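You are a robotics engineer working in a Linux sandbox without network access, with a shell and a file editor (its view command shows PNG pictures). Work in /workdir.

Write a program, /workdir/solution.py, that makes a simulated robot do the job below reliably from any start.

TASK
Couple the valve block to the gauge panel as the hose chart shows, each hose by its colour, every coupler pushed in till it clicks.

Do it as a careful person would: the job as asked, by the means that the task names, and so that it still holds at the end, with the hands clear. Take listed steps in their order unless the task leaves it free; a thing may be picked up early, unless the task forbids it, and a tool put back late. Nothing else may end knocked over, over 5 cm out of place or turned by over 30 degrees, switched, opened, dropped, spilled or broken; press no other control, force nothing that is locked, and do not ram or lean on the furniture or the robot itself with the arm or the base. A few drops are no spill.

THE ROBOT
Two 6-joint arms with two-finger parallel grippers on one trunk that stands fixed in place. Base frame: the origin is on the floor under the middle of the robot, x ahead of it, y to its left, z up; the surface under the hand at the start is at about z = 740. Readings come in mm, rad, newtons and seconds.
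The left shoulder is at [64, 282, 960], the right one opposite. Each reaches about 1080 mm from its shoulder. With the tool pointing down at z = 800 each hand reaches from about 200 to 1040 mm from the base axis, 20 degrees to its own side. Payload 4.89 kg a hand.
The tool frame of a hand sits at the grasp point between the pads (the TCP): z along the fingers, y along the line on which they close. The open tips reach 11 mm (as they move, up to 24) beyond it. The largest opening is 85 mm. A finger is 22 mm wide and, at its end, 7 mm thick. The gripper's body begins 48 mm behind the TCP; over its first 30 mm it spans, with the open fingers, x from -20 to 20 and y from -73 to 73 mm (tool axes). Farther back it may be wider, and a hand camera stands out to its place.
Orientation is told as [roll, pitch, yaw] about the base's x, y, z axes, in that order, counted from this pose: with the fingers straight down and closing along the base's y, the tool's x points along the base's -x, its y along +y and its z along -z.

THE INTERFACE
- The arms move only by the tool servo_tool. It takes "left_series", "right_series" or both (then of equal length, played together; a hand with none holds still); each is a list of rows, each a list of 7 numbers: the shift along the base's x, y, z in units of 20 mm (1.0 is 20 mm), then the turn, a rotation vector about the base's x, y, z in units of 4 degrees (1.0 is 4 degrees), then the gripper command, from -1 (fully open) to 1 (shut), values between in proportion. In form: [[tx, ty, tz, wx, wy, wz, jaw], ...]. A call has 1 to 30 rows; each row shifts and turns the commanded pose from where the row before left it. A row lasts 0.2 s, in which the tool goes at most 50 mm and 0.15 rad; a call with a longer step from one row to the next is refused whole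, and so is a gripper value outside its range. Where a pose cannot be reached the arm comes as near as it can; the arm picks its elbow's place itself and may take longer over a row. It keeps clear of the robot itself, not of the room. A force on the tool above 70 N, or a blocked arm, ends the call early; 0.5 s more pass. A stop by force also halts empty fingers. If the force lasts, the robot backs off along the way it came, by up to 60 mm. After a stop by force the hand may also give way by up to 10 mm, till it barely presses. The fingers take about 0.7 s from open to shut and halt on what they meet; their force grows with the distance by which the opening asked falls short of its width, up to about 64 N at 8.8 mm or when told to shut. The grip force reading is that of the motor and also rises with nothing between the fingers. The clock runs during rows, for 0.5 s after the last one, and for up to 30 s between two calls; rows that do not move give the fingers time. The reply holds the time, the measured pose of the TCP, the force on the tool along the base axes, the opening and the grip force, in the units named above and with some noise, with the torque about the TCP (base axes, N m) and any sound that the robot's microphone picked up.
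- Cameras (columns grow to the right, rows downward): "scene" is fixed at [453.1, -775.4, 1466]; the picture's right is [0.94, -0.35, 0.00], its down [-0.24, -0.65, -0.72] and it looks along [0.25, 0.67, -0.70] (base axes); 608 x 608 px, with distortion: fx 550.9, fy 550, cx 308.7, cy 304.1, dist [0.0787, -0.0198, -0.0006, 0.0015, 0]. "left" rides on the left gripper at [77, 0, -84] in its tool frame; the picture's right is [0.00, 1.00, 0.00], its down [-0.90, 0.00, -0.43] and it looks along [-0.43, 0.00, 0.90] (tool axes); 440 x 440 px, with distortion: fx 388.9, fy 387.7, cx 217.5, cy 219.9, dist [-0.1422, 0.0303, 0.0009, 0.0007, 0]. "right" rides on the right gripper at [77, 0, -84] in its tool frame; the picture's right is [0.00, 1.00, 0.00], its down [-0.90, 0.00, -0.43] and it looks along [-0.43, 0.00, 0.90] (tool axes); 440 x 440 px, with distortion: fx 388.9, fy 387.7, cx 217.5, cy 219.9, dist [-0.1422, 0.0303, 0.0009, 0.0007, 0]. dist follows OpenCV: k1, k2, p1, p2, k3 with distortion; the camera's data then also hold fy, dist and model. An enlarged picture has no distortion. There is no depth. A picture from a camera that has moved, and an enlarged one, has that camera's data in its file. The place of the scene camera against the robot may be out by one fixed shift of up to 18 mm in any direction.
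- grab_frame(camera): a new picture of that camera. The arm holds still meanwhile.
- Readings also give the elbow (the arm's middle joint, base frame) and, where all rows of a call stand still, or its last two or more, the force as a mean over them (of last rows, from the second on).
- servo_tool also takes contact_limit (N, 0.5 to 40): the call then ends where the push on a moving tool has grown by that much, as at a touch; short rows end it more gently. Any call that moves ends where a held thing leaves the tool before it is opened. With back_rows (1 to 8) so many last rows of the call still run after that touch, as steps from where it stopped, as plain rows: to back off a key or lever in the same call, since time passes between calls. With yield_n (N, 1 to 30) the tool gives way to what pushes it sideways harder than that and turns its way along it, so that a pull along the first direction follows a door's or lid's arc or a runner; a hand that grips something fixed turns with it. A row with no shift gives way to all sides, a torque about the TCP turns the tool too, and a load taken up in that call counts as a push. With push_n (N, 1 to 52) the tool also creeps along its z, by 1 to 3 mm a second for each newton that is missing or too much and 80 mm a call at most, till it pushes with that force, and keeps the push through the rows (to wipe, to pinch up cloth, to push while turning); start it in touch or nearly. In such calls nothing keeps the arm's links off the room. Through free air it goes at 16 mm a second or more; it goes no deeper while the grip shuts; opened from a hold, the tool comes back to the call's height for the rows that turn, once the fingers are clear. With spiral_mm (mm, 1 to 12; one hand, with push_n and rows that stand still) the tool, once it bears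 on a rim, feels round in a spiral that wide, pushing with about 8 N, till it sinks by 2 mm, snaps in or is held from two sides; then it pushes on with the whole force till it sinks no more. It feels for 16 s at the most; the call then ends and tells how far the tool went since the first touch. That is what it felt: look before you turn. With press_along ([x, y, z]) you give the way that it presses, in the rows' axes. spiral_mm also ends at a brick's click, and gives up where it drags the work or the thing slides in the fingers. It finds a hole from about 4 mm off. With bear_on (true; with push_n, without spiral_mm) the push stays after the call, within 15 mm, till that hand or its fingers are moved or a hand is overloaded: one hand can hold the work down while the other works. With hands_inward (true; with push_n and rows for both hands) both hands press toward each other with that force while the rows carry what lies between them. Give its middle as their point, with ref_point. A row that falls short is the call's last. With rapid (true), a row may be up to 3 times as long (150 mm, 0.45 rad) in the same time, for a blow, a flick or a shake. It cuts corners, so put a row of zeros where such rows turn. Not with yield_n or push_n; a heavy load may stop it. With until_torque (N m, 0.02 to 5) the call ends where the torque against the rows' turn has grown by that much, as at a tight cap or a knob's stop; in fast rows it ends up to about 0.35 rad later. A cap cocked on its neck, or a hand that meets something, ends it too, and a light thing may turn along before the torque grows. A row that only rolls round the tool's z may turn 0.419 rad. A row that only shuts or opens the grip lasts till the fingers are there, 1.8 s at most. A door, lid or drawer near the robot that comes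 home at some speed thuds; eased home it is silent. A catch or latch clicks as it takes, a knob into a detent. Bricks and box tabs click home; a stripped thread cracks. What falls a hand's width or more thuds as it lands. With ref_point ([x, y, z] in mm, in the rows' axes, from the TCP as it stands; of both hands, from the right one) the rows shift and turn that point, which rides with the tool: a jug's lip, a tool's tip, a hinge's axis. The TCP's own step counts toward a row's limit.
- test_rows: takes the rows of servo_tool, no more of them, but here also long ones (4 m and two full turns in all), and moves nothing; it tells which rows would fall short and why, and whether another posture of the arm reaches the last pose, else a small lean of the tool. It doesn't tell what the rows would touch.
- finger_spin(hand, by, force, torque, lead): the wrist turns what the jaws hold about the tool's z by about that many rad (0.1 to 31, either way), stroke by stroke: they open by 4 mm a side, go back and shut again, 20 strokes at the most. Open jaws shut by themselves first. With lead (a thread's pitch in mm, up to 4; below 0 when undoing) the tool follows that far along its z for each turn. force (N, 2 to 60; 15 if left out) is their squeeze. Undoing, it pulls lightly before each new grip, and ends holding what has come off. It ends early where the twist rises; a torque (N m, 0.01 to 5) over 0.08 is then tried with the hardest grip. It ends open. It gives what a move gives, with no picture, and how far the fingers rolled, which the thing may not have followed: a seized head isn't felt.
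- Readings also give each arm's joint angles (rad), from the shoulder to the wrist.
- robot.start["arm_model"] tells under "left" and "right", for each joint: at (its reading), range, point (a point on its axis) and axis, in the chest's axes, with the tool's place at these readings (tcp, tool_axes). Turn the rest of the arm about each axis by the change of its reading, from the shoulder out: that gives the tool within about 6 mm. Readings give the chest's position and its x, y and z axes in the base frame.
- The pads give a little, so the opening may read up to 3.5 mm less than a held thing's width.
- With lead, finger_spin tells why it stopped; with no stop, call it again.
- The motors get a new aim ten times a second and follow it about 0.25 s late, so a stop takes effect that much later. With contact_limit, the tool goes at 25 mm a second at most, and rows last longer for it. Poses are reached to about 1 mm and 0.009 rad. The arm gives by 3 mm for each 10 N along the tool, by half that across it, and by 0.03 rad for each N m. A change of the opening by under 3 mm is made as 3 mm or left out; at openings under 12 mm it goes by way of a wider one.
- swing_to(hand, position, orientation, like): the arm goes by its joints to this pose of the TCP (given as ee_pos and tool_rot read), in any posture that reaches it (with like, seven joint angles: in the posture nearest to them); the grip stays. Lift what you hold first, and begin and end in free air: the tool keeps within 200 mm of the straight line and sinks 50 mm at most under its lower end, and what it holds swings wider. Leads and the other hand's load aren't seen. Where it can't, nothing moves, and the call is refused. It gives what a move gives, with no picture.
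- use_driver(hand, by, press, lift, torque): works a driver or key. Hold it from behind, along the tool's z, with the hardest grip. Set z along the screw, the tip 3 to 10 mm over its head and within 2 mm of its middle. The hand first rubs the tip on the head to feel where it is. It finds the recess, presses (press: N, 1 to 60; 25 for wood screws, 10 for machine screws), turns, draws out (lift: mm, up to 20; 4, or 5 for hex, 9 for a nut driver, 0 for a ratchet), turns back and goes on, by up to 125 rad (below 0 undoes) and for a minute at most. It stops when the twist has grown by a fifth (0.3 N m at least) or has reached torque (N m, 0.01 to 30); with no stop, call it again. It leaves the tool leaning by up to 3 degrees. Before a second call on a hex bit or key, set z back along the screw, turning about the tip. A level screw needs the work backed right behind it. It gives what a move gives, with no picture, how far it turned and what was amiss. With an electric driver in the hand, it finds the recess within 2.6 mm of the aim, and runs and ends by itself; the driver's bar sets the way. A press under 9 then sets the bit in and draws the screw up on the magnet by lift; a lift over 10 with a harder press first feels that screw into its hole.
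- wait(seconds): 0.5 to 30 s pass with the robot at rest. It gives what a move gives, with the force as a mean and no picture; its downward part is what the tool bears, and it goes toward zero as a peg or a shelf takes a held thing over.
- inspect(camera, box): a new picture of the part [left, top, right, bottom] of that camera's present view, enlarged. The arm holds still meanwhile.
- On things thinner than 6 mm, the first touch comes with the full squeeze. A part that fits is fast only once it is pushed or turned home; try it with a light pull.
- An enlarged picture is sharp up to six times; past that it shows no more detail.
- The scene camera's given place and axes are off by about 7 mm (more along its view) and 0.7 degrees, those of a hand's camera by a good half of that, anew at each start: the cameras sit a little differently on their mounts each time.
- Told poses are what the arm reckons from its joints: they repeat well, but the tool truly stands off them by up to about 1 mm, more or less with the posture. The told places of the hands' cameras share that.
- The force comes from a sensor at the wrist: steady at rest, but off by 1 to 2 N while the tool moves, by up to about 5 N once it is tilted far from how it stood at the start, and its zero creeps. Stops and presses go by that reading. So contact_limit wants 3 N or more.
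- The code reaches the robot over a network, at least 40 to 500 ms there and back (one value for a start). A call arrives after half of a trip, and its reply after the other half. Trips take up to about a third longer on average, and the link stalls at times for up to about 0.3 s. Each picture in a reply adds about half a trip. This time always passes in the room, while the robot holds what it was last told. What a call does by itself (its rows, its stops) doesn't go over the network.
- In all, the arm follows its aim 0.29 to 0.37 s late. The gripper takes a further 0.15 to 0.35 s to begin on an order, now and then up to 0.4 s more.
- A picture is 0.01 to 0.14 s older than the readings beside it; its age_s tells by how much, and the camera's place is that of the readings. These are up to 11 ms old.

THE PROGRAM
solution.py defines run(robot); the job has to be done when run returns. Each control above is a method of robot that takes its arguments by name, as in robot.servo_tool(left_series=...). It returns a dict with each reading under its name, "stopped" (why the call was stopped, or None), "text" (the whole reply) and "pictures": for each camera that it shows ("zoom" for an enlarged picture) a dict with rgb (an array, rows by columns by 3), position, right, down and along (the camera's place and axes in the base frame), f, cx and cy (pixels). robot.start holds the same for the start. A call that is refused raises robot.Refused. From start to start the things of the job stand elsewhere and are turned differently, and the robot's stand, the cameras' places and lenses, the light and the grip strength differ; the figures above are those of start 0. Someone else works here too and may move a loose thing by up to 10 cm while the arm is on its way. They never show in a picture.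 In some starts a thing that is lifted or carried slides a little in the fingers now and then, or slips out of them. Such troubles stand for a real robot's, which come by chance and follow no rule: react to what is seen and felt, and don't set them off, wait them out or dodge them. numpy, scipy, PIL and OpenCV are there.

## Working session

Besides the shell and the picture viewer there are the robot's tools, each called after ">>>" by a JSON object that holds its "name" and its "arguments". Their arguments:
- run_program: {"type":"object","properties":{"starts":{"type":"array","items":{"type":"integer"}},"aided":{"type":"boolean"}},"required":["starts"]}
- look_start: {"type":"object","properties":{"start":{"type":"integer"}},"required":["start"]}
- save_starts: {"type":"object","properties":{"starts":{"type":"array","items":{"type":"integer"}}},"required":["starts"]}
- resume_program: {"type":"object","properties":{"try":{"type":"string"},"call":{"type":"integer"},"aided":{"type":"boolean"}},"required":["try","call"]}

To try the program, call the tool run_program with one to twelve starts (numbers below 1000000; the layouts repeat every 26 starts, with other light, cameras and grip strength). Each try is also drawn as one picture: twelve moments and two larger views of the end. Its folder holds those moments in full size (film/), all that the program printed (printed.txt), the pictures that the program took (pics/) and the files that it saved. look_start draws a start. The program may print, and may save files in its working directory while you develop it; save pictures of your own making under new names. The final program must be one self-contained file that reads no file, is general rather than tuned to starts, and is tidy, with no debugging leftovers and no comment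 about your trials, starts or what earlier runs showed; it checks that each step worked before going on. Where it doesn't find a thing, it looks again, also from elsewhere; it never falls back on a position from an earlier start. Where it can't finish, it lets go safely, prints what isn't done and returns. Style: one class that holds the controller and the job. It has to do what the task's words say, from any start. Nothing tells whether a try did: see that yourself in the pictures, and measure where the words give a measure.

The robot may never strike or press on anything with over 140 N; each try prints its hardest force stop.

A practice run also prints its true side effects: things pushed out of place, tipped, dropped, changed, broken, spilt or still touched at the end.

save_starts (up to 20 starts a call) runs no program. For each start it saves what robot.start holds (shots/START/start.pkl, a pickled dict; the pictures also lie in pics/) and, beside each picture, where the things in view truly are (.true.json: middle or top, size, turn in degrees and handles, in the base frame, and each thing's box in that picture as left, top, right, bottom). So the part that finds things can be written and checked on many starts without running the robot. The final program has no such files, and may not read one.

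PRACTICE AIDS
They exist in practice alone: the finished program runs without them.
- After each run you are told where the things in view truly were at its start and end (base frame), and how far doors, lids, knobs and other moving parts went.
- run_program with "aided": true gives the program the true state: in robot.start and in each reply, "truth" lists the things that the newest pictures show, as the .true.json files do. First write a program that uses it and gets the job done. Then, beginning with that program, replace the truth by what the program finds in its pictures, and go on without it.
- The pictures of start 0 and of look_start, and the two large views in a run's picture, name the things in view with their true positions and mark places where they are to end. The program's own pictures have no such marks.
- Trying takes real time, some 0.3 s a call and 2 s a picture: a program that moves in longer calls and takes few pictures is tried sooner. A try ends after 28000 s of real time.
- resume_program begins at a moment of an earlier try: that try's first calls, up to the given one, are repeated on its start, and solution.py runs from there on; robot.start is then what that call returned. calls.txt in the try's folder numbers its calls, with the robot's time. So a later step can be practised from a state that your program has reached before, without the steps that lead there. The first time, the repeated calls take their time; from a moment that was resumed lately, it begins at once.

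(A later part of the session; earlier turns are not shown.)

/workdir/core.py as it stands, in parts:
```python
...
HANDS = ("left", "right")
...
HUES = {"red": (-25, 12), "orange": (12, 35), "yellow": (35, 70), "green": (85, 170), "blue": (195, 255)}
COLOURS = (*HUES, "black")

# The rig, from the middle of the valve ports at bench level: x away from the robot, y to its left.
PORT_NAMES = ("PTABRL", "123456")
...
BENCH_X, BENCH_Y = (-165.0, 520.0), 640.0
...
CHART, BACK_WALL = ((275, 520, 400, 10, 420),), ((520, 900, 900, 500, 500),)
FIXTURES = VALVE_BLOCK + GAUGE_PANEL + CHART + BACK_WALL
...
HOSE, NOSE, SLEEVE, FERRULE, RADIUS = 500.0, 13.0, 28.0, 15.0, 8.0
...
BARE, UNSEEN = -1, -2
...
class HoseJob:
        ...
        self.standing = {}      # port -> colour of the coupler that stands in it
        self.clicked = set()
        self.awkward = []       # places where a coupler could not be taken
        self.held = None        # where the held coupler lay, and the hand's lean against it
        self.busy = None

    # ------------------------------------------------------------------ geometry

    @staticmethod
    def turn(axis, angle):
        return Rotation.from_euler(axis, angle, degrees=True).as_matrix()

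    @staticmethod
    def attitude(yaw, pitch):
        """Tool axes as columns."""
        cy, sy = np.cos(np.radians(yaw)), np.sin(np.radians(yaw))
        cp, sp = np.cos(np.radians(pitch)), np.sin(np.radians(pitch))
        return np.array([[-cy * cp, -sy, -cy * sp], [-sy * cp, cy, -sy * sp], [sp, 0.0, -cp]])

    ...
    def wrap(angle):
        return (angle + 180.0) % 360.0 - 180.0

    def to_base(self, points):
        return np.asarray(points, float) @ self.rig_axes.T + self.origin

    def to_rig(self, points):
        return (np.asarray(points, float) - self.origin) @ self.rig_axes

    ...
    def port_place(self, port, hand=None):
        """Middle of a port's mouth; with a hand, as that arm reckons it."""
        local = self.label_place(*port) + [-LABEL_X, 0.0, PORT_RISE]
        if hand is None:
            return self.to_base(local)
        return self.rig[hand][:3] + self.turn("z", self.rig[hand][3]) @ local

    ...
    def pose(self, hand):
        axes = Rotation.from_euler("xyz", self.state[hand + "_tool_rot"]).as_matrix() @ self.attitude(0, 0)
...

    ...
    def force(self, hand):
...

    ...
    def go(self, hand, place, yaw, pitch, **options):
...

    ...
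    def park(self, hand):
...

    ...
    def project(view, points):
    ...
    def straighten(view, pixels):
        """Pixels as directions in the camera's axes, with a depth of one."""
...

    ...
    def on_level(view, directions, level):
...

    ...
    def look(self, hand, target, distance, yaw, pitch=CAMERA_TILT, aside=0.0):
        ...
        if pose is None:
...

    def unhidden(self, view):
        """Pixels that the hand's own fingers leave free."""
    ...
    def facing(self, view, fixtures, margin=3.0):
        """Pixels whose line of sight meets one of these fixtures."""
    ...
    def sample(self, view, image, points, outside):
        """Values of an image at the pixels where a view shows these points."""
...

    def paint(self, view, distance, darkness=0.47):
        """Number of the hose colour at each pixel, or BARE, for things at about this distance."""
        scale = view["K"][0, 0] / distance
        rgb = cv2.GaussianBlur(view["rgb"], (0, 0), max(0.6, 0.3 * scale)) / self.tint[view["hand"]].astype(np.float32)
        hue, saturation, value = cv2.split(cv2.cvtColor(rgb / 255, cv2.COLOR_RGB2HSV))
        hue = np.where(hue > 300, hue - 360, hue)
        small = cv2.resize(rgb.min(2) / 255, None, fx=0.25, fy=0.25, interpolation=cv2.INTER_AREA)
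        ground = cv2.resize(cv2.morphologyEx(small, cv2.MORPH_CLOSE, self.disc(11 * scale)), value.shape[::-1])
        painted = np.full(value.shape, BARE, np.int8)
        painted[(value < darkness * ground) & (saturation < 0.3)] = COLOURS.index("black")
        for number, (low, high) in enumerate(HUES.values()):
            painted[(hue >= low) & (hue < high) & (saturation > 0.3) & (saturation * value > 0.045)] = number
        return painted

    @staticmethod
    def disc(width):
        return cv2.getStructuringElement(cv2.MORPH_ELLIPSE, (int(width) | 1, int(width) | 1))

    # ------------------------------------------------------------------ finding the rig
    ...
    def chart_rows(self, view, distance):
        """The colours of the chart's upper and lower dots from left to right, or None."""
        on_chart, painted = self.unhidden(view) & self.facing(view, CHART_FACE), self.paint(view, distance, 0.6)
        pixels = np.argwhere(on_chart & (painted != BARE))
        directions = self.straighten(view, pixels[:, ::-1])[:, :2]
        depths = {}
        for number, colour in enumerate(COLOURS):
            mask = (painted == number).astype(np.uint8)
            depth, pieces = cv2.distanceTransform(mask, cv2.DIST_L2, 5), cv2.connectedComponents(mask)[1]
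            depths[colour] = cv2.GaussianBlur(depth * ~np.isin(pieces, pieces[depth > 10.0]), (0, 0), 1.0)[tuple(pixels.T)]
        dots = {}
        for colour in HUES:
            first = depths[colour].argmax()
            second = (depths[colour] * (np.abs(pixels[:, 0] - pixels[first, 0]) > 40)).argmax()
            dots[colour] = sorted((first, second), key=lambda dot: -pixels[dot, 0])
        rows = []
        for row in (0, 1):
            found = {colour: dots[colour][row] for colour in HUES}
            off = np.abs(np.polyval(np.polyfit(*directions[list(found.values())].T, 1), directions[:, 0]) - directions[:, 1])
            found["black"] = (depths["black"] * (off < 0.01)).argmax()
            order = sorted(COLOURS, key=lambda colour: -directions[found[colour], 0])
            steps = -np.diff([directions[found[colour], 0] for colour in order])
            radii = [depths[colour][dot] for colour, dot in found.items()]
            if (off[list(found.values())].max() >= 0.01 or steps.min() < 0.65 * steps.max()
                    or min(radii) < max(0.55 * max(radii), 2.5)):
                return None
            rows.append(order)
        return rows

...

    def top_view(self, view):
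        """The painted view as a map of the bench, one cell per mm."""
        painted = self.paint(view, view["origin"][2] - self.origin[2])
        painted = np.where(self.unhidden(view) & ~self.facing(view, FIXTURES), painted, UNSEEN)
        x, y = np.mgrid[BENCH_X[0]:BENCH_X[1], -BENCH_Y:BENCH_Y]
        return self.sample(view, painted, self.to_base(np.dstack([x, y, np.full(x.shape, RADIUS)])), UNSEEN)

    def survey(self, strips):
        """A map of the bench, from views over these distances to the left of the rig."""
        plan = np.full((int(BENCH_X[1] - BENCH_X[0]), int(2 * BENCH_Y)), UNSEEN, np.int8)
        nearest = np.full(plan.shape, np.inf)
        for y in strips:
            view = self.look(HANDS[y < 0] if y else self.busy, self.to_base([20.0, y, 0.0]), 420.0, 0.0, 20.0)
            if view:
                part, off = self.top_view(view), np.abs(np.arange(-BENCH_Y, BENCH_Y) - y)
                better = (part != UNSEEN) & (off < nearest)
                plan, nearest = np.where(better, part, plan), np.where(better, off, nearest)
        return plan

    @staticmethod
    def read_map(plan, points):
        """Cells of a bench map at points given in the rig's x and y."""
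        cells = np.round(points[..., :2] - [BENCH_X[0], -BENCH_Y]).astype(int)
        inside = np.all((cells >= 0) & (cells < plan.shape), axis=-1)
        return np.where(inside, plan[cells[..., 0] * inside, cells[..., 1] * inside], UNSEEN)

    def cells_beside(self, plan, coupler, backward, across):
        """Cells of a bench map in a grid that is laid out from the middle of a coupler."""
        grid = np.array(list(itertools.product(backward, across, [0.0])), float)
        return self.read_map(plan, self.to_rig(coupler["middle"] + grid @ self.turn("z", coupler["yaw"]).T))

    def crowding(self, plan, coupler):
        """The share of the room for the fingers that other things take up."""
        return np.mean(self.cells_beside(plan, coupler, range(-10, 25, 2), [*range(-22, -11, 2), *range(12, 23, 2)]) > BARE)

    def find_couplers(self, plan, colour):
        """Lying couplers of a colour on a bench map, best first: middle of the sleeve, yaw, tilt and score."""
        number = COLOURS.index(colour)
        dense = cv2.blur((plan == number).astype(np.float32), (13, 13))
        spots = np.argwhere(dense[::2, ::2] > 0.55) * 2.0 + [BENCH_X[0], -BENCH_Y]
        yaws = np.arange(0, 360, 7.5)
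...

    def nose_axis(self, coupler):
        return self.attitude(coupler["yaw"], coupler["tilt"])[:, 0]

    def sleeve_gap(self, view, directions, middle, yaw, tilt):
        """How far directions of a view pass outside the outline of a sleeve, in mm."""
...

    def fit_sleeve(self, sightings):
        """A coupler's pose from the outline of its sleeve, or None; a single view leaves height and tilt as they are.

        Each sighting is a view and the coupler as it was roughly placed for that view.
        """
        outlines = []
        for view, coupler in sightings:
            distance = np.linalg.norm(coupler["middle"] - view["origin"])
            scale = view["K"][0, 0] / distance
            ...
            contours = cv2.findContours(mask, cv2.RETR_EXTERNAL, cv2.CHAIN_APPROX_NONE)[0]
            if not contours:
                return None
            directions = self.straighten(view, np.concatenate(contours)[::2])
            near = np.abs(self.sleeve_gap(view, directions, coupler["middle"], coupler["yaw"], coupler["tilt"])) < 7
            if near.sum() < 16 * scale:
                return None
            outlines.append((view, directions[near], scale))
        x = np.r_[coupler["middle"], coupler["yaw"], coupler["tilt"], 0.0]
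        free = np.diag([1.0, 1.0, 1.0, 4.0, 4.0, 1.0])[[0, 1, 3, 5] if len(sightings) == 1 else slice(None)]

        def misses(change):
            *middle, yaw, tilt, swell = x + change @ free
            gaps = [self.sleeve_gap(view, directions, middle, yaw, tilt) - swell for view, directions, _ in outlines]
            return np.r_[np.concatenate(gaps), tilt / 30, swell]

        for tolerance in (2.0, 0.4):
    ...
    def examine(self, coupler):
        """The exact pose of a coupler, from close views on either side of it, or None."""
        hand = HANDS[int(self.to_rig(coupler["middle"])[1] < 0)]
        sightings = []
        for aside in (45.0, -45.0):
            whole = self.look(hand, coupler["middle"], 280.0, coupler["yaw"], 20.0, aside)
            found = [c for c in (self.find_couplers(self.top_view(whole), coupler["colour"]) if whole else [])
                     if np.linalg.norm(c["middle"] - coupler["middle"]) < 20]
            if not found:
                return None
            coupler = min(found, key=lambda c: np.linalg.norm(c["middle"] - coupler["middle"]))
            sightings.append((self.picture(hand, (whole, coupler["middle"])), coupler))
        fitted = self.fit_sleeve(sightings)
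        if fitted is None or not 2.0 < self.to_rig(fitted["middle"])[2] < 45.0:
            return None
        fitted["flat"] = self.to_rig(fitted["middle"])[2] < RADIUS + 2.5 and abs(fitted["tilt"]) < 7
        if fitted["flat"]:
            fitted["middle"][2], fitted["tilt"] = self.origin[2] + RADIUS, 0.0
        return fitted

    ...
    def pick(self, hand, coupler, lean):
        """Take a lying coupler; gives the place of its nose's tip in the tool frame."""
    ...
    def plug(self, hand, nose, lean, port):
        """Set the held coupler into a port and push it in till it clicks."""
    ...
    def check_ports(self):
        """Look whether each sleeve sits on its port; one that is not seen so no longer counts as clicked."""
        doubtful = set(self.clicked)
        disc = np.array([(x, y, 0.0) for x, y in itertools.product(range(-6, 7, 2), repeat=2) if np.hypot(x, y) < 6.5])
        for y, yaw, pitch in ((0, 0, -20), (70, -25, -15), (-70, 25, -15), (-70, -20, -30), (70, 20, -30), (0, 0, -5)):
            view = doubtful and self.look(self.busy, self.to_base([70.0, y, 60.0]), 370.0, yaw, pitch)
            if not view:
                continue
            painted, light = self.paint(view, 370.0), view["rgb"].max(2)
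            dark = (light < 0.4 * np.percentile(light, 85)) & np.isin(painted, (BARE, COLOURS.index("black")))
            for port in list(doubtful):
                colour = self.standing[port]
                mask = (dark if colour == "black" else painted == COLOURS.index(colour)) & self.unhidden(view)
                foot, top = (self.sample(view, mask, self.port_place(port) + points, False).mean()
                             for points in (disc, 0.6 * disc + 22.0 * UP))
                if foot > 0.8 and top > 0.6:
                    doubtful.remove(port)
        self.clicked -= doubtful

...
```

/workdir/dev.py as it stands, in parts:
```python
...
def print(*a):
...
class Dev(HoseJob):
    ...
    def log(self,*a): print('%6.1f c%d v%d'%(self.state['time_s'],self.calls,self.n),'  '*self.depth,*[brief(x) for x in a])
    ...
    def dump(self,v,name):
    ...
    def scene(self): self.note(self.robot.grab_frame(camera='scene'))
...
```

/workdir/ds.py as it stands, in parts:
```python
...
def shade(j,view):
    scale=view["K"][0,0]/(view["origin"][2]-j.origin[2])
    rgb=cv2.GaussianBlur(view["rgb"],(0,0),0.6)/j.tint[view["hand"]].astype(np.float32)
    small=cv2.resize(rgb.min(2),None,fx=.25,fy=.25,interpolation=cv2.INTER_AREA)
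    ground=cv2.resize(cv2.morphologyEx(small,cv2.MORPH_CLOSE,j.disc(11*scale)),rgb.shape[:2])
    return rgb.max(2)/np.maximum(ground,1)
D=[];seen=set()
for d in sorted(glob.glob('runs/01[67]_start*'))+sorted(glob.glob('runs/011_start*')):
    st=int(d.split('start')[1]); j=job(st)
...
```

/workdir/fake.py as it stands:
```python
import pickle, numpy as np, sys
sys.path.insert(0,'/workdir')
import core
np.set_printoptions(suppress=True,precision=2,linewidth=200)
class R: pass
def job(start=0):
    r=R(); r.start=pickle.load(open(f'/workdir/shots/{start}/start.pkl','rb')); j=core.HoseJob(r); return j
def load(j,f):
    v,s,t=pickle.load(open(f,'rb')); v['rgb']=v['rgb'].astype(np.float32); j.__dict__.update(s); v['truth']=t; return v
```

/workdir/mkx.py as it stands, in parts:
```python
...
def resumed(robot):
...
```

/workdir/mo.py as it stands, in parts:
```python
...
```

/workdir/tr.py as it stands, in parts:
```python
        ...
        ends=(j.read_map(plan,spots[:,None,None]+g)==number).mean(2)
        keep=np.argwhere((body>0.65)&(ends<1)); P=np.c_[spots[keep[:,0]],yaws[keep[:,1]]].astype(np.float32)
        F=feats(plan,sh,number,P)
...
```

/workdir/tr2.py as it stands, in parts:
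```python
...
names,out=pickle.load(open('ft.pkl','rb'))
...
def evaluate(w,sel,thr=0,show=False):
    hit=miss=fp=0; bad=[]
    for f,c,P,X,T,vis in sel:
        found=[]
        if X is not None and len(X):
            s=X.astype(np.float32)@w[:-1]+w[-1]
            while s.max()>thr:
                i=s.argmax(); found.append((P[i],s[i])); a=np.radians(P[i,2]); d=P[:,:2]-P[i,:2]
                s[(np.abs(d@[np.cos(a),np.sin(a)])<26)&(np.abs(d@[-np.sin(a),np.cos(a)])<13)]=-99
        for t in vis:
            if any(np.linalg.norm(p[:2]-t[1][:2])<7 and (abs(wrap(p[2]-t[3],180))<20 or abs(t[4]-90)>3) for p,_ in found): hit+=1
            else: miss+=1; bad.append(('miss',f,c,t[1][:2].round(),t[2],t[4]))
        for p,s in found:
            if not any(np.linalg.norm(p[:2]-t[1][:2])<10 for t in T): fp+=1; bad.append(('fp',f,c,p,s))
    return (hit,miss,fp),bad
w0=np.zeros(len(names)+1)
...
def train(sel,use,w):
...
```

View /workdir/v/a.png

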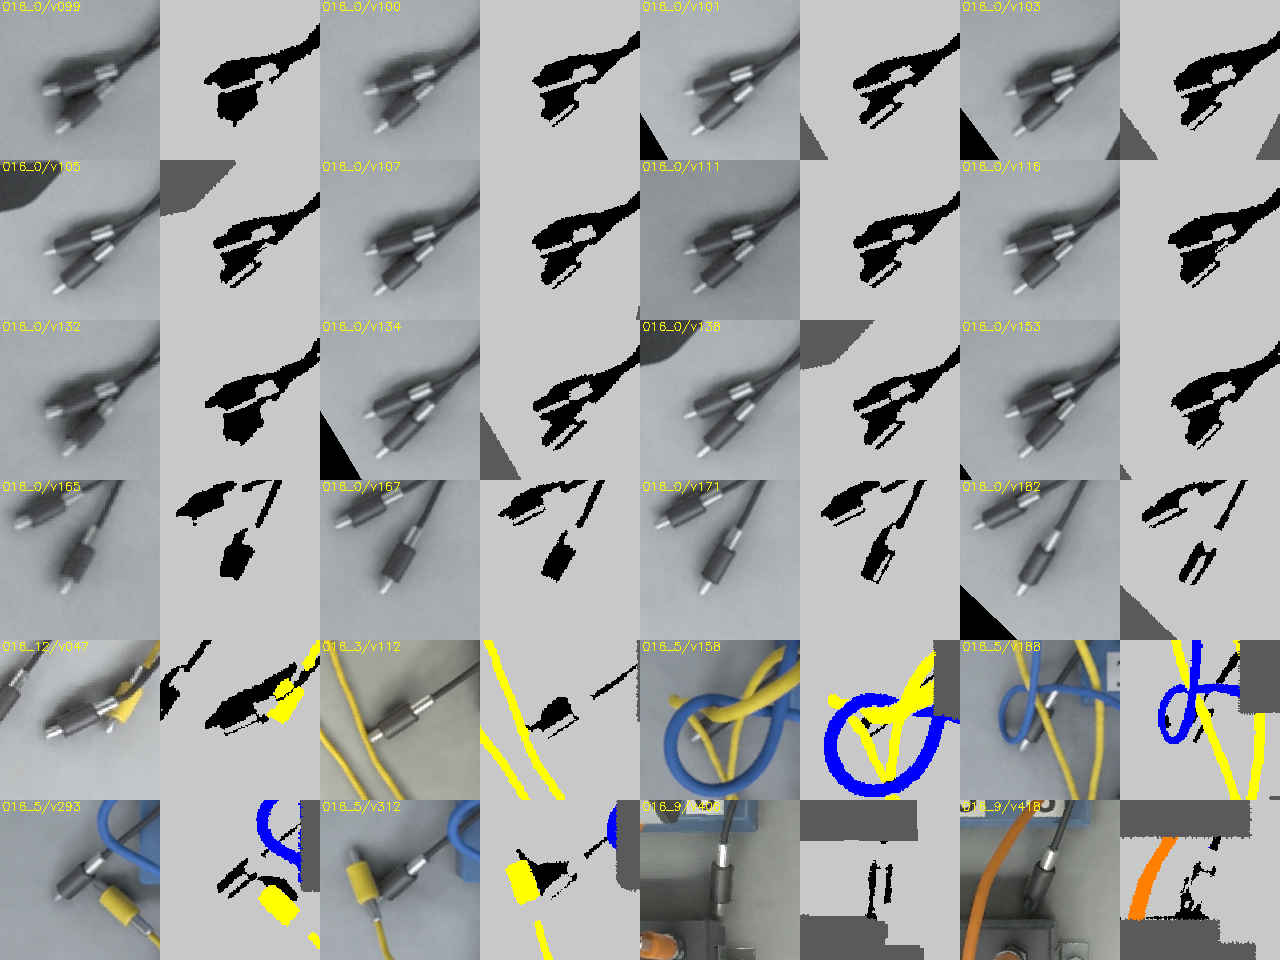

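```bash
cd /workdir && sed -i 's/return rgb.max(2)\/np.maximum(ground,1)/return rgb.min(2)\/np.maximum(ground,1)/' ds.py && sed -i 's/def paint(self, view, distance, darkness=0.47)/def paint(self, view, distance, darkness=0.66)/' core.py && sed -i 's/^    plan=np.where((plan==BARE).*$//; s/if (c==.black.)!=(only==.black.): continue/pass/; s/keep=np.argwhere((body>0.65)&(ends<1)); /keep=np.argwhere((body>0.65)\&(ends<1)); keep=keep[:6000] if len(keep)<=6000 else keep[np.random.choice(len(keep),6000,replace=False)]; /' tr.py && sed -i 's/ and (abs(wrap(p\[2\]-t\[3\],180))<20 or abs(t\[4\]-90)>3)//' tr2.py && time python ds.py && time python tr.py 0.66 all && cat > t5.py <<'EOF'
from tr2 import *
w0[:]=0
for k,v in dict(body=6,hose=3,fer=-4,ahead=-3,nmax=4,smin=-1).items(): w0[names.index(k)]=v
blk=[o for o in out if o[1]=='black']; col=[o for o in out if o[1]!='black']
for use in [names]+[a.split() for a in sys.argv[1:]]:
    w=train(out,use,w0); print('  ',{n:round(float(x),1) for n,x in zip(names+['b'],w) if x},'\n     black',[evaluate(w,blk,t)[0] for t in (0,-2)],'col',[evaluate(w,col,t)[0] for t in (0,-2)],flush=True)
pickle.dump(evaluate(w,out,-1)[1],open('bad.pkl','wb'))
EOF
python t5.py "body ahead nmax flit bmax emin emax hlit hside" "body hose ahead nmax flit bmax emin emax" "body hose ahead nmax flit fer ferf emin emax"
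```

```text
1001
1393 3304062
   {'body': 8.1, 'smin': -0.2, 'smax': 0.9, 'nose': 2.3, 'nosef': -0.5, 'fer': -1.6, 'ferf': -1.5, 'hose': 2.3, 'hosef': -2.5, 'ahead': -2.7, 'nlit': 1.1, 'nmax': 6.4, 'flit': 5.1, 'fmax': -1.1, 'blit': 0.0, 'bmax': -3.9, 'endlit': 0.1, 'emin': 0.7, 'emax': 3.1, 'nside': -1.1, 'fside': -0.4, 'hlit': -2.0, 'hside': 2.4, 'alit': 2.0, 'b': -13.7} 
     black [(496, 37, 5), (522, 11, 69)] col [(466, 11, 7), (471, 6, 15)]
   {'body': 8.4, 'ahead': -4.8, 'nmax': 8.0, 'flit': 3.7, 'bmax': -4.0, 'emin': 0.3, 'emax': 2.8, 'hlit': -3.4, 'hside': 3.4, 'b': -13.9} 
     black [(500, 33, 4), (523, 10, 72)] col [(462, 15, 7), (469, 8, 20)]
   {'body': 7.4, 'hose': 2.9, 'ahead': -5.2, 'nmax': 8.4, 'flit': 3.6, 'bmax': -4.3, 'emin': 0.9, 'emax': 2.8, 'b': -13.5} 
     black [(499, 34, 4), (518, 15, 70)] col [(462, 15, 7), (470, 7, 19)]
   {'body': 14.3, 'fer': -2.3, 'ferf': -1.3, 'hose': 3.4, 'ahead': -4.6, 'nmax': 8.3, 'flit': 1.9, 'emin': 0.7, 'emax': 3.6, 'b': -18.8} 
     black [(489, 44, 3), (518, 15, 49)] col [(465, 12, 5), (469, 8, 19)]
real	3m45.100s
user	7m5.674s
sys	0m19.826s

real	0m59.097s
user	0m58.298s
sys	0m0.940s
```

```bash
cd /workdir
cat > exp.py <<'EOF'
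GRIP=np.array([-6.5,0,18.6])
def tr(j,hand,colour,tag):
    j.scene()
    print(tag,'hand',j.to_rig(j.pose(hand)[0]),'F',j.force(hand),[(j.to_rig(x['centre']).round().tolist(),x['tilt'],x['yaw']+90) for x in j.state.get('truth') or [] if x['name']==colour+' coupler'])
def run(robot):
    j=resumed(robot); hand='right'
    try:
      for colour,y,port,side in (('green',-470,(0,3),(20,-450)),('red',-330,(1,2),(20,-380))):
        plan=j.survey([y]); c=j.examine(j.find_couplers(plan,colour)[0])
        nose=j.pick(hand,c,50 if colour=='green' else 45); lean=j.held[1]
        for z in (150,250,350,450,520):
            j.go(hand,j.to_base([*side,z]),0.0,lean-90.0,speed=30.0,rest=3); tr(j,hand,colour,'up')
        for f,z in ((0,400),(0.3,300),(0.6,220),(1,200)):
            p=j.to_rig(j.port_place(port)); j.go(hand,j.to_base([side[0]+f*(p[0]-side[0]),side[1]+f*(p[1]-side[1]),z]),0.0,lean-90.0,speed=30.0,rest=3); tr(j,hand,colour,'down')
        j.plug(hand,nose,lean,port); j.park(hand); tr(j,hand,colour,'plugged')
    except Exception: print(traceback.format_exc())
EOF
python mkx.py runs/016_start0/s0039.pkl exp.py
```

```text
(no output)
```

>>> {"name": "resume_program", "arguments": {"try": "016_start0", "call": 39, "aided": true}}

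```text
start 0: the program ran to its end; ended at 249 s after 101 calls; force stops 0; side effects: none; picture: runs/019_start0/film.png
truly, at the start (base frame, mm): red test hose middle [862.0, -336.0, 743.0]; red coupler middle [711.0, -310.0, 748.0], turned -92.0 degrees; red coupler middle [710.0, -350.0, 748.0], turned -92.0 degrees; blue test hose middle [831.0, 292.0, 745.0]; blue coupler middle [730.0, 408.0, 748.0], turned -126.0 degrees; blue coupler middle [705.0, 377.0, 748.0], turned -132.0 degrees; yellow test hose middle [770.0, 177.0, 743.0]; yellow coupler middle [619.0, 203.0, 748.0], turned -92.0 degrees; yellow coupler middle [616.0, 163.0, 748.0], turned -92.0 degrees; green test hose middle [743.0, -470.0, 743.0]; green coupler middle [590.0, -459.0, 748.0], turned -86.0 degrees; green coupler middle [592.0, -499.0, 748.0], turned -86.0 degrees; black test hose middle [861.0, 318.0, 745.0]; black coupler middle [708.0, 322.0, 748.0], turned -86.0 degrees; black coupler middle [714.0, 284.0, 748.0], turned -90.0 degrees; orange test hose middle [740.0, -259.0, 743.0]
truly, at the end (base frame, mm): red test hose middle [886.0, -144.0, 814.0]; red coupler middle [774.0, -334.0, 748.0], turned 148.0 degrees; red coupler middle [837.0, -3.0, 805.0], turned -91.0 degrees; blue test hose middle [831.0, 292.0, 745.0]; blue coupler middle [730.0, 408.0, 748.0], turned -126.0 degrees; blue coupler middle [705.0, 377.0, 748.0], turned -132.0 degrees; yellow test hose middle [770.0, 177.0, 743.0]; green test hose middle [806.0, -206.0, 792.0]; green coupler middle [698.0, -53.0, 812.0], turned -89.0 degrees; green coupler middle [877.0, -436.0, 748.0], turned 33.0 degrees; black test hose middle [861.0, 318.0, 745.0]; black coupler middle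 [708.0, 322.0, 748.0], turned -86.0 degrees; black coupler middle [714.0, 284.0, 748.0], turned -90.0 degrees; orange test hose middle [740.0, -258.0, 743.0]; orange coupler middle [592.0, -297.0, 748.0], turned -81.0 degrees; parts scale tare button middle [676.0, 790.0, 864.0], slid to -0.0 (shut 0.0, open 2.0)
truly, parts that move: parts scale tare button slides from 0 (shut) to 2 (open) mm: -0 at the start, -0 to -0 on the way, -0 at the end
```

```bash
cd /workdir && cut -c1-200 runs/019_start0/log.txt | grep '^up\|^down\|^plugged\|HEARD'; ls runs/019_start0/pics | grep scene | tr '\n' ' '; python mo.py v/a.png 5 300 $(ls runs/019_start0/pics/*scene.png | tail -20)
```

```text
up hand [  20.7 -450.9  150. ] F [-0.9 -0.4 -3.8] [([37.0, -451.0, 137.0], 1, 0.0), ([-103.0, -486.0, 7.0], 90, -3.0)]
up hand [  19.9 -449.4  250.5] F [-1.5 -0.8 -3.8] [([36.0, -450.0, 237.0], 1, 0.0), ([-106.0, -486.0, 10.0], 77, 80.0)]
up hand [  19.5 -450.3  350.1] F [-0.1 -0.4 -4.1] [([36.0, -451.0, 337.0], 1, 0.0), ([-110.0, -485.0, 16.0], 58, 79.0)]
up hand [  19.6 -450.4  449.4] F [-1.  -0.7 -4.1] [([36.0, -451.0, 436.0], 1, 0.0), ([82.0, -495.0, 27.0], 0, 104.0)]
up hand [  20.2 -449.7  520.4] F [ 0.1 -0.8 -4.1] [([36.0, -450.0, 507.0], 1, 0.0), ([64.0, -474.0, 72.0], 3, 106.0)]
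down hand [  20.5 -450.7  400.2] F [-0.6 -1.1 -3.6] [([37.0, -451.0, 387.0], 1, 0.0), ([77.0, -480.0, 26.0], 25, 110.0)]
down hand [  13.5 -321.2  299.7] F [-0.2 -1.1 -3.3] [([30.0, -322.0, 287.0], 1, 0.0), ([77.0, -452.0, 12.0], 70, 85.0)]
down hand [   8.4 -194.2  219.5] F [-0.6 -1.6 -4.2] [([24.0, -195.0, 206.0], 1, 0.0), ([81.0, -450.0, 7.0], 90, 89.0)]
down hand [ -0.2 -23.6 200.6] F [-0.6 -1.  -3.5] [([16.0, -24.0, 188.0], 1, 0.0), ([64.0, -368.0, 8.0], 87, 88.0)]
 146.4 c44 v6      HEARD snap
plugged hand [-219.  -529.5  330.2] F [-0.9  0.5 -0.8] [([-0.0, -24.0, 71.0], 1, 1.0), ([69.0, -368.0, 8.0], 88, 178.0)]
up hand [  21.1 -380.2  149.8] F [-0.9 -1.7 -4.6] [([10.0, -275.0, 7.0], 90, -18.0), ([39.0, -381.0, 139.0], 1, 0.0)]
up hand [  19.7 -380.6  250.5] F [-0.5 -0.4 -4.5] [([6.0, -274.0, 12.0], 70, -40.0), ([37.0, -381.0, 240.0], 1, 0.0)]
up hand [  19.4 -379.7  349.9] F [-0.5 -0.5 -5.3] [([3.0, -272.0, 17.0], 56, -85.0), ([37.0, -380.0, 339.0], 0, 0.0)]
 194.5 c72 v12  HEARD thud
up hand [  20.8 -380.1  450.3] F [-1.4 -0.7 -4.4] [([69.0, -329.0, 27.0], 11, 221.0), ([39.0, -381.0, 440.0], 0, 0.0)]
up hand [  20.  -380.1  519.5] F [-1.  -0.5 -4.8] [([74.0, -361.0, 68.0], 3, 217.0), ([38.0, -381.0, 509.0], 1, 0.0)]
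down hand [  20.1 -380.1  400. ] F [-0.6 -0.6 -4.2] [([82.0, -349.0, 24.0], 32, 214.0), ([38.0, -381.0, 390.0], 1, 0.0)]
down hand [  55.2 -258.   299.5] F [-0.9 -0.5 -4.6] [([82.0, -324.0, 11.0], 74, 252.0), ([73.0, -258.0, 289.0], 1, 0.0)]
down hand [  90.3 -135.3  220.3] F [-1.3 -0.9 -3.7] [([81.0, -322.0, 8.0], 87, 246.0), ([108.0, -136.0, 210.0], 1, 0.0)]
down hand [138.3  26.9 200.3] F [-0.6 -1.2 -4.3] [([81.0, -308.0, 7.0], 90, 238.0), ([156.0, 27.0, 190.0], 0, 0.0)]
 234.7 c95 v12      HEARD snap
plugged hand [-219.1 -530.2  330.3] F [ 0.3 -0.1 -1.5] [([75.0, -305.0, 7.0], 90, 238.0), ([139.0, 26.0, 64.0], 2, -1.0)]
071_scene.json 071_scene.png 073_scene.json 073_scene.png 075_scene.json 075_scene.png 077_scene.json 077_scene.png 079_scene.json 079_scene.png 081_scene.json 081_scene.png 083_scene.json 083_scene.png 085_scene.json 085_scene.png 087_scene.json 087_scene.png 109_scene.json 109_scene.png 128_scene.json 128_scene.png 130_scene.json 130_scene.png 132_scene.json 132_scene.png 134_scene.json 134_scene.png 136_scene.json 136_scene.png 138_scene.json 138_scene.png 140_scene.json 140_scene.png 142_scene.json 142_scene.png 144_scene.json 144_scene.png 164_scene.json 164_scene.png 
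```

View /workdir/v/a.png

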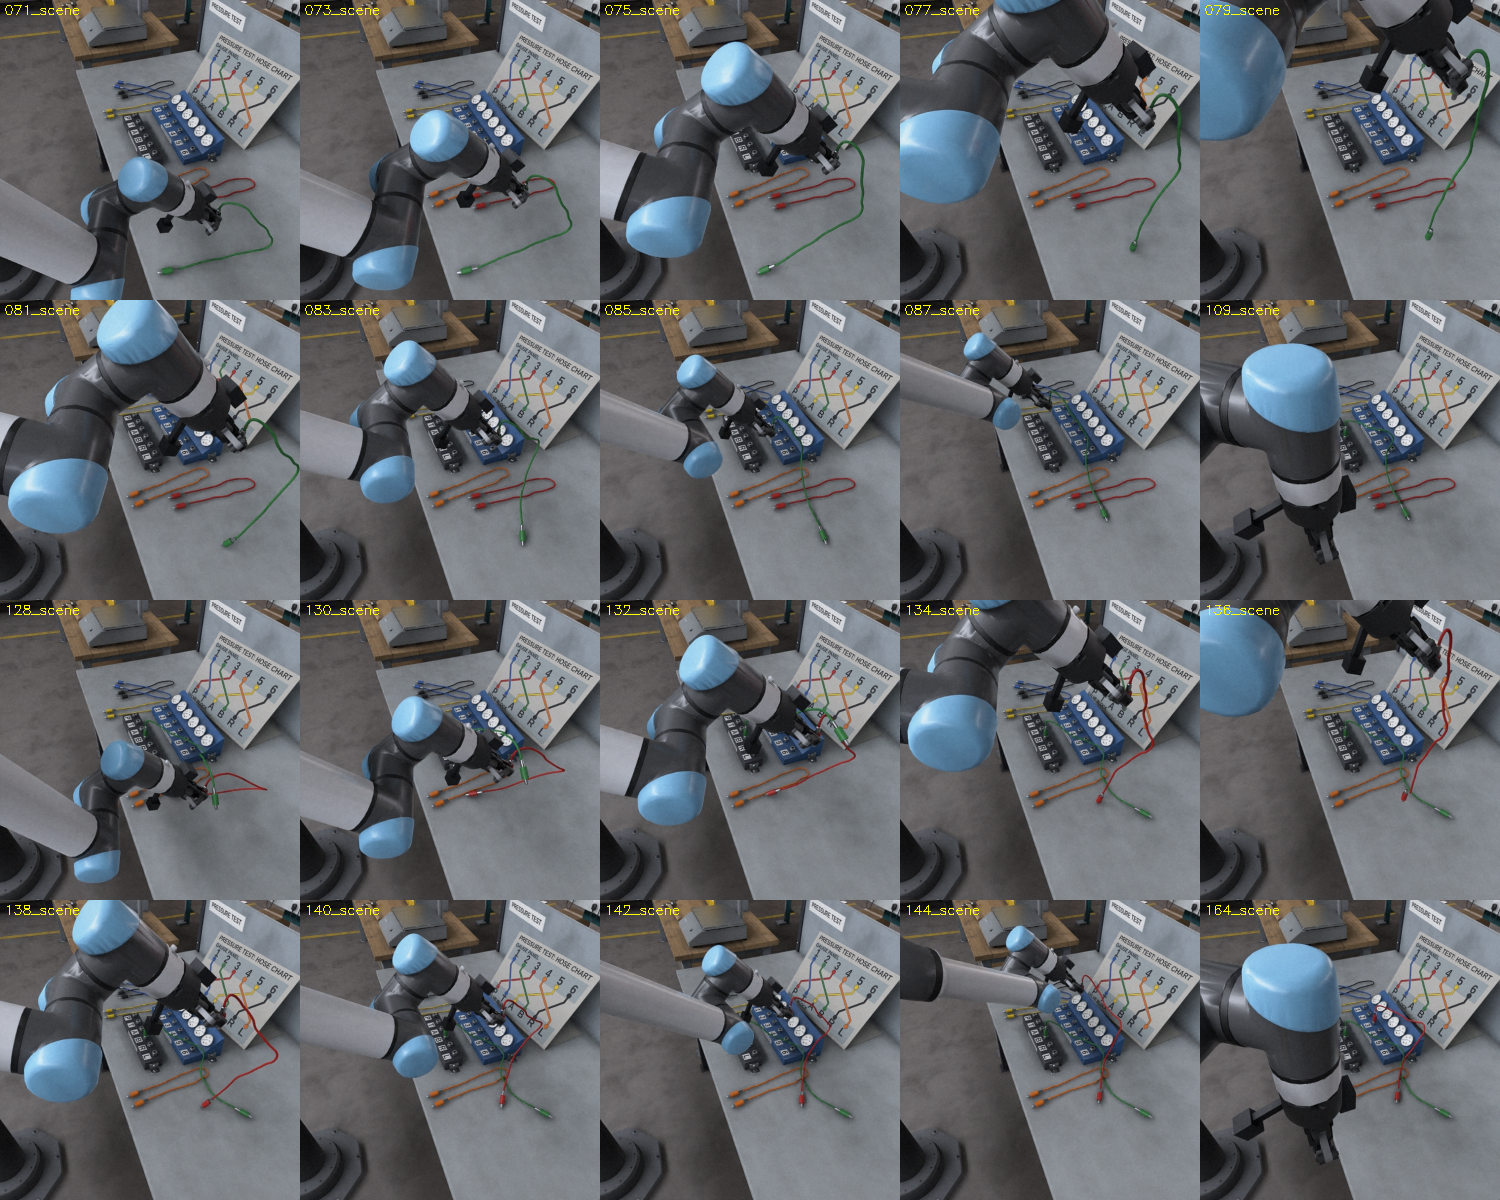

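```bash
cd /workdir
cp core.py core_v2b.py && python - <<'EOF'
s=open('core.py').read()
def between(a,b,new):
    global s
    i=s.index(a); k=s.index(b,i); s=s[:i]+new+s[k:]
between('    def paint(self','    @staticmethod\n    def disc','''    def paint(self, view, distance, darkness=0.47):
        """For things at about this distance: each pixel's hose colour or BARE, and its light.

        The light is the logarithm of the whiteness against the bench around: high on steel, low on any sleeve.
        """
        scale = view["K"][0, 0] / distance
        rgb = cv2.GaussianBlur(view["rgb"], (0, 0), max(0.6, 0.3 * scale)) / self.tint[view["hand"]].astype(np.float32)
        hue, saturation, value = cv2.split(cv2.cvtColor(rgb / 255, cv2.COLOR_RGB2HSV))
        hue, white = np.where(hue > 300, hue - 360, hue), rgb.min(2) / 255
        small = cv2.resize(white, None, fx=0.25, fy=0.25, interpolation=cv2.INTER_AREA)
        ground = cv2.resize(cv2.morphologyEx(small, cv2.MORPH_CLOSE, self.disc(11 * scale)), value.shape[::-1])
        painted = np.full(value.shape, BARE, np.int8)
        painted[(value < darkness * ground) & (saturation < 0.3)] = BLACK
        for number, (low, high) in enumerate(HUES.values()):
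            painted[(hue >= low) & (hue < high) & (saturation > 0.3) & (saturation * value > 0.045)] = number
        return painted, np.log(np.clip(white / np.maximum(ground, 0.004), 0.15, 1.27))

''')
s=s.replace('COLOURS = (*HUES, "black")\n','COLOURS = (*HUES, "black")\nBLACK = COLOURS.index("black")\n')
s=s.replace('self.paint(view, distance, 0.6)','self.paint(view, distance, 0.6)[0]')
s=s.replace('painted, light = self.paint(view, 370.0), view["rgb"].max(2)','painted, light = self.paint(view, 370.0)[0], view["rgb"].max(2)').replace('(BARE, COLOURS.index("black"))','(BARE, BLACK)')
between('    def top_view(self','    def nose_axis','''    def top_view(self, view):
        """The painted view and its light as maps of the bench, one cell per mm."""
        painted, light = self.paint(view, view["origin"][2] - self.origin[2])
        painted = np.where(self.unhidden(view) & ~self.facing(view, FIXTURES), painted, UNSEEN)
        x, y = np.mgrid[BENCH_X[0]:BENCH_X[1], -BENCH_Y:BENCH_Y]
        points = self.to_base(np.dstack([x, y, np.full(x.shape, RADIUS)]))
        return self.sample(view, painted, points, UNSEEN), self.sample(view, light, points, 0.0)

    def survey(self, strips):
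        """Maps of the bench's colours and light, from views over these distances to the left of the rig."""
        plan = np.full((int(BENCH_X[1] - BENCH_X[0]), int(2 * BENCH_Y)), UNSEEN, np.int8)
        light, nearest = np.zeros(plan.shape), np.full(plan.shape, np.inf)
        for y in strips:
            view = self.look(HANDS[y < 0] if y else self.busy, self.to_base([20.0, y, 0.0]), 420.0, 0.0, 20.0)
            if view:
                (part, lit), off = self.top_view(view), np.abs(np.arange(-BENCH_Y, BENCH_Y) - y)
                better = (part != UNSEEN) & (off < nearest)
                plan, light, nearest = np.where(better, part, plan), np.where(better, lit, light), np.where(better, off, nearest)
        return plan, light

    @staticmethod
    def read_map(plan, points, outside=UNSEEN):
        """Cells of a bench map at points given in the rig's x and y."""
        cells = np.round(points[..., :2] - [BENCH_X[0], -BENCH_Y]).astype(int)
        inside = np.all((cells >= 0) & (cells < plan.shape), axis=-1)
        return np.where(inside, plan[cells[..., 0] * inside, cells[..., 1] * inside], outside)

    def cells_beside(self, plan, coupler, backward, across):
        """Cells of a bench map in a grid that is laid out from the middle of a coupler."""
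        grid = np.array(list(itertools.product(backward, across, [0.0])), float)
        return self.read_map(plan, self.to_rig(coupler["middle"] + grid @ self.turn("z", coupler["yaw"]).T))

    def crowding(self, plan, coupler):
        """The share of the room for the fingers that other things take up."""
        return np.mean(self.cells_beside(plan, coupler, range(-10, 25, 2), [*range(-22, -11, 2), *range(12, 23, 2)]) > BARE)

    def find_couplers(self, plan, light, colour):
        """Lying couplers of a colour on the bench maps, best first: middle of the sleeve, yaw, tilt and score."""
        own = plan == COLOURS.index(colour)
        if colour == "black":
            own |= (plan == BARE) & (light < np.log(0.63))
        spots = np.argwhere(cv2.blur(own.astype(np.float32), (13, 13))[::2, ::2] > 0.6) * 2.0 + [BENCH_X[0], -BENCH_Y]
        spots = spots[(spots[:, 0] > BENCH_X[0] + 6) & (spots[:, 0] < CHART[0][0])]
        yaws = np.tile(np.arange(0, 360, 7.5), len(spots))
        spots = spots.repeat(48, 0)

        def patch(layer, backward, across):
            grid = np.array([complex(*cell) for cell in itertools.product(backward, across)])
            offsets = np.exp(1j * np.radians(yaws))[:, None] * grid
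            return self.read_map(layer, spots[:, None] + np.dstack([offsets.real, offsets.imag]), 0)

        likely = patch(own, (-8, 8), (0,)).any(1) & ~patch(own, (-21, 21), (0,)).all(1)
        spots, yaws = spots[likely], yaws[likely]
        along, across, core = range(-12, 13, 4), range(-6, 7, 3), (-2, 0, 2)
        body = patch(own, along, across).mean(1)
        hose, beyond = (np.max([patch(own, stretch, (side,)).mean(1) for side in (-3, 0, 3)], axis=0)
                        for stretch in (range(33, 43, 3), range(-40, -30, 3)))
        flanks = np.sort([(patch(light, along, (11 * side,)) - patch(light, along, (6 * side,))).mean(1)
                          for side in (-1, 1)], axis=0)
        score = (7.4 * body + 2.9 * hose - 5.2 * beyond + 0.9 * flanks[0] + 2.8 * flanks[1] - 13.5
                 + 8.4 * patch(light, (-18, -21, -24), core).max(1) + 3.6 * patch(light, (18, 21, 24), core).mean(1)
                 - 4.3 * patch(light, along, across).max(1))
        score[body < 0.65] = -np.inf
        found = []
        while score.size and score.max() > -2.5:
            best = score.argmax()
            found.append({"colour": colour, "middle": self.to_base([*spots[best], RADIUS]), "tilt": 0.0,
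                          "yaw": self.wrap(yaws[best] + self.rig["right"][3]), "score": score[best]})
            offsets = (spots - spots[best]) @ self.turn("z", yaws[best])[:2, :2]
            score[(np.abs(offsets[:, 0]) < 26) & (np.abs(offsets[:, 1]) < 13)] = -np.inf
        return found

''')
between('    def fit_sleeve(self','        x = np.r_[coupler["middle"]','''    def sleeve_outline(self, view, coupler, distance):
        """Directions of a view that show an edge near the outline of a roughly placed sleeve."""
        scale, pose = view["K"][0, 0] / distance, (coupler["middle"], coupler["yaw"], coupler["tilt"])
        painted, light = self.paint(view, distance)
        if coupler["colour"] == "black":    # a shadow can be as dark as this sleeve, but it has no sharp edge
            slope = np.dstack([cv2.Sobel(light, cv2.CV_32F, *order) for order in ((1, 0), (0, 1))]) * scale / 8
            edges = cv2.Canny(*cv2.split((1000 * slope).astype(np.int16)), 110, 200, L2gradient=True)
            rows, columns = np.nonzero((edges > 0) & self.unhidden(view))
            pixels, slope = np.c_[columns, rows][::2], slope[rows, columns][::2]
            brighter = pixels + scale * slope / np.linalg.norm(slope, axis=1, keepdims=True)
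        else:
            mask = ((painted == COLOURS.index(coupler["colour"])) & self.unhidden(view)).astype(np.uint8)
            for step, width in ((cv2.MORPH_CLOSE, 2.5), (cv2.MORPH_OPEN, 3.0)):
                mask = cv2.morphologyEx(mask, step, self.disc(width * scale))
            contours = cv2.findContours(mask, cv2.RETR_EXTERNAL, cv2.CHAIN_APPROX_NONE)[0]
            pixels, brighter = np.concatenate([np.zeros((0, 1, 2)), *contours])[::2], None
        if len(pixels) == 0:
            return np.zeros((0, 3))
        directions = self.straighten(view, pixels)
        gap = self.sleeve_gap(view, directions, *pose)
        outward = True if brighter is None else self.sleeve_gap(view, self.straighten(view, brighter), *pose) > gap + 0.7
        return directions[(np.abs(gap) < 7) & outward]

    def fit_sleeve(self, sightings):
        """A coupler's pose from the outline of its sleeve, or None; a single view leaves height and tilt as they are.

        Each sighting is a view and the coupler as it was roughly placed for that view.
        """
        outlines = []
        for view, coupler in sightings:
            distance = np.linalg.norm(coupler["middle"] - view["origin"])
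            directions, scale = self.sleeve_outline(view, coupler, distance), view["K"][0, 0] / distance
            if len(directions) < 16 * scale:
                return None
            outlines.append((view, directions, scale))
''')
s=s.replace('self.find_couplers(self.top_view(whole), coupler["colour"])','self.find_couplers(*self.top_view(whole), coupler["colour"])')
open('core.py','w').write(s)
EOF
cat > t7.py <<'EOF'
# stereo fits on all recorded (whole,zoom,whole,zoom) quadruples
from fake import *
from core import *
import glob,time
want=sys.argv[1]; ims=[]; res=[]
for d in sorted(glob.glob('runs/01[67]_start*')):
    j=job(int(d.split('start')[1])); fs=sorted(glob.glob(d+'/v*.pkl'))
    import os
    ix=d+'/zoom.pkl'
    if not os.path.exists(ix): pickle.dump([pickle.load(open(f,'rb'))[0]['K'][0,0]>500 for f in fs],open(ix,'wb'))
    z=pickle.load(open(ix,'rb')); i=1; seen=set()
    while i+2<len(fs):
        if not(z[i] and z[i+2]): i+=1; continue
        V=[load(j,f) for f in fs[i-1:i+3]]; c0=[j.on_level(v,j.straighten(v,[[len(v['rgb'])/2]*2]),748)[0] for v in V[1::2]]
        if np.linalg.norm(c0[0]-c0[1])>20: i+=1; continue
        i+=4; T=[x for v in V for x in v['truth'] or [] if 'coupler' in x['name']]
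        if not T: continue
        t=min(T,key=lambda x:np.linalg.norm(x['centre']-c0[1])); col=t['name'].split()[0]
        if np.linalg.norm(t['centre']-c0[1])>15 or (col=='black')!=(want=='black') or tuple(t['centre']) in seen: continue
        seen.add(tuple(t['centre'])); S=[]
        for w,zv in (V[:2],V[2:]):
            f=[c for c in j.find_couplers(*j.top_view(w),col) if np.linalg.norm(c['middle']-t['centre'])<14]
            if f: S.append((zv,f[0]))
        r=j.fit_sleeve(S) if len(S)==2 else None
        e=(r['middle']-t['centre'])@j.attitude(r['yaw'],0) if r else None
        res.append((fs[i-4],len(S),e,r,t))
        if len(S)==2 and (r is None or np.abs(e).max()>2.2):
            for v,c in S:
                im=(255*(v['rgb']/255)**.7).astype(np.uint8)[...,::-1].copy(); dr=j.sleeve_outline(v,c,np.linalg.norm(c['middle']-v['origin']))
                for p in j.project(v,v['origin']+dr@v['axes']*100): cv2.circle(im,tuple(p.astype(int)),1,(0,0,255),-1)
                im=cv2.resize(im,(200,200),interpolation=cv2.INTER_AREA); cv2.putText(im,fs[i-4][5:-4].replace('start','')+(' None' if r is None else ''),(2,10),0,.4,(0,255,255),1); ims.append(im)
E=np.array([r[2] for r in res if r[3]]); print(len(res),'undetected',sum(r[1]<2 for r in res),'nofit',sum(r[1]==2 and not r[3] for r in res),'mean',E.mean(0),'sd',E.std(0),'max',np.abs(E).max(0))
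print('fit',np.percentile([r[3]['fit'] for r in res if r[3]],[0,10,50,90]),'swell',np.percentile([r[3]['swell'] for r in res if r[3]],[0,10,50,90,100]))
print('yaw',np.round([ (r[3]['yaw']-r[4]['yaw'])%180-90 for r in res if r[3] and r[4]['tilt']==90]))
print('tilt',np.round([ r[3]['tilt'] for r in res if r[3] and r[4]['tilt']==90]))
print([r[0][5:] for r in res if r[1]<2])
ims=ims[:36]
while len(ims)%6 or not ims: ims.append(np.zeros((200,200,3),np.uint8))
cv2.imwrite('v/a.png',np.vstack([np.hstack(ims[i:i+6]) for i in range(0,len(ims),6)]))
EOF
time python t7.py black
```

```text
66 undetected 2 nofit 3 mean [ 1.68  0.66 -0.35] sd [1.06 0.93 3.19] max [ 3.27  3.2  17.72]
fit [0.69 0.92 0.99 1.07] swell [-0.87 -0.4  -0.35 -0.29  0.62]
yaw [-0.  0.  1.  0. -0. -0.  0. -0.  0. -1. -0. -0. -0. -0. -0. -0. -0.  1.  1. -0. -0.  0.  0.  0.  0.  0. -0. -0. -0.  1.  1.  0.  0. -0. -0.]
tilt [-3. -1. -1. -3. -1. -1. -2. -2. -1. -2. -4. -1. -0. -0. -1. -1. -1. -1. -2. -1. -1. -1. -1. -2. -2. -0. -1. -0. -0. -2. -2. -1. -1. -0. -0.]
['016_start3/v425.pkl', '016_start3/v607.pkl']
real	0m44.782s
user	1m9.447s
sys	0m4.054s
```

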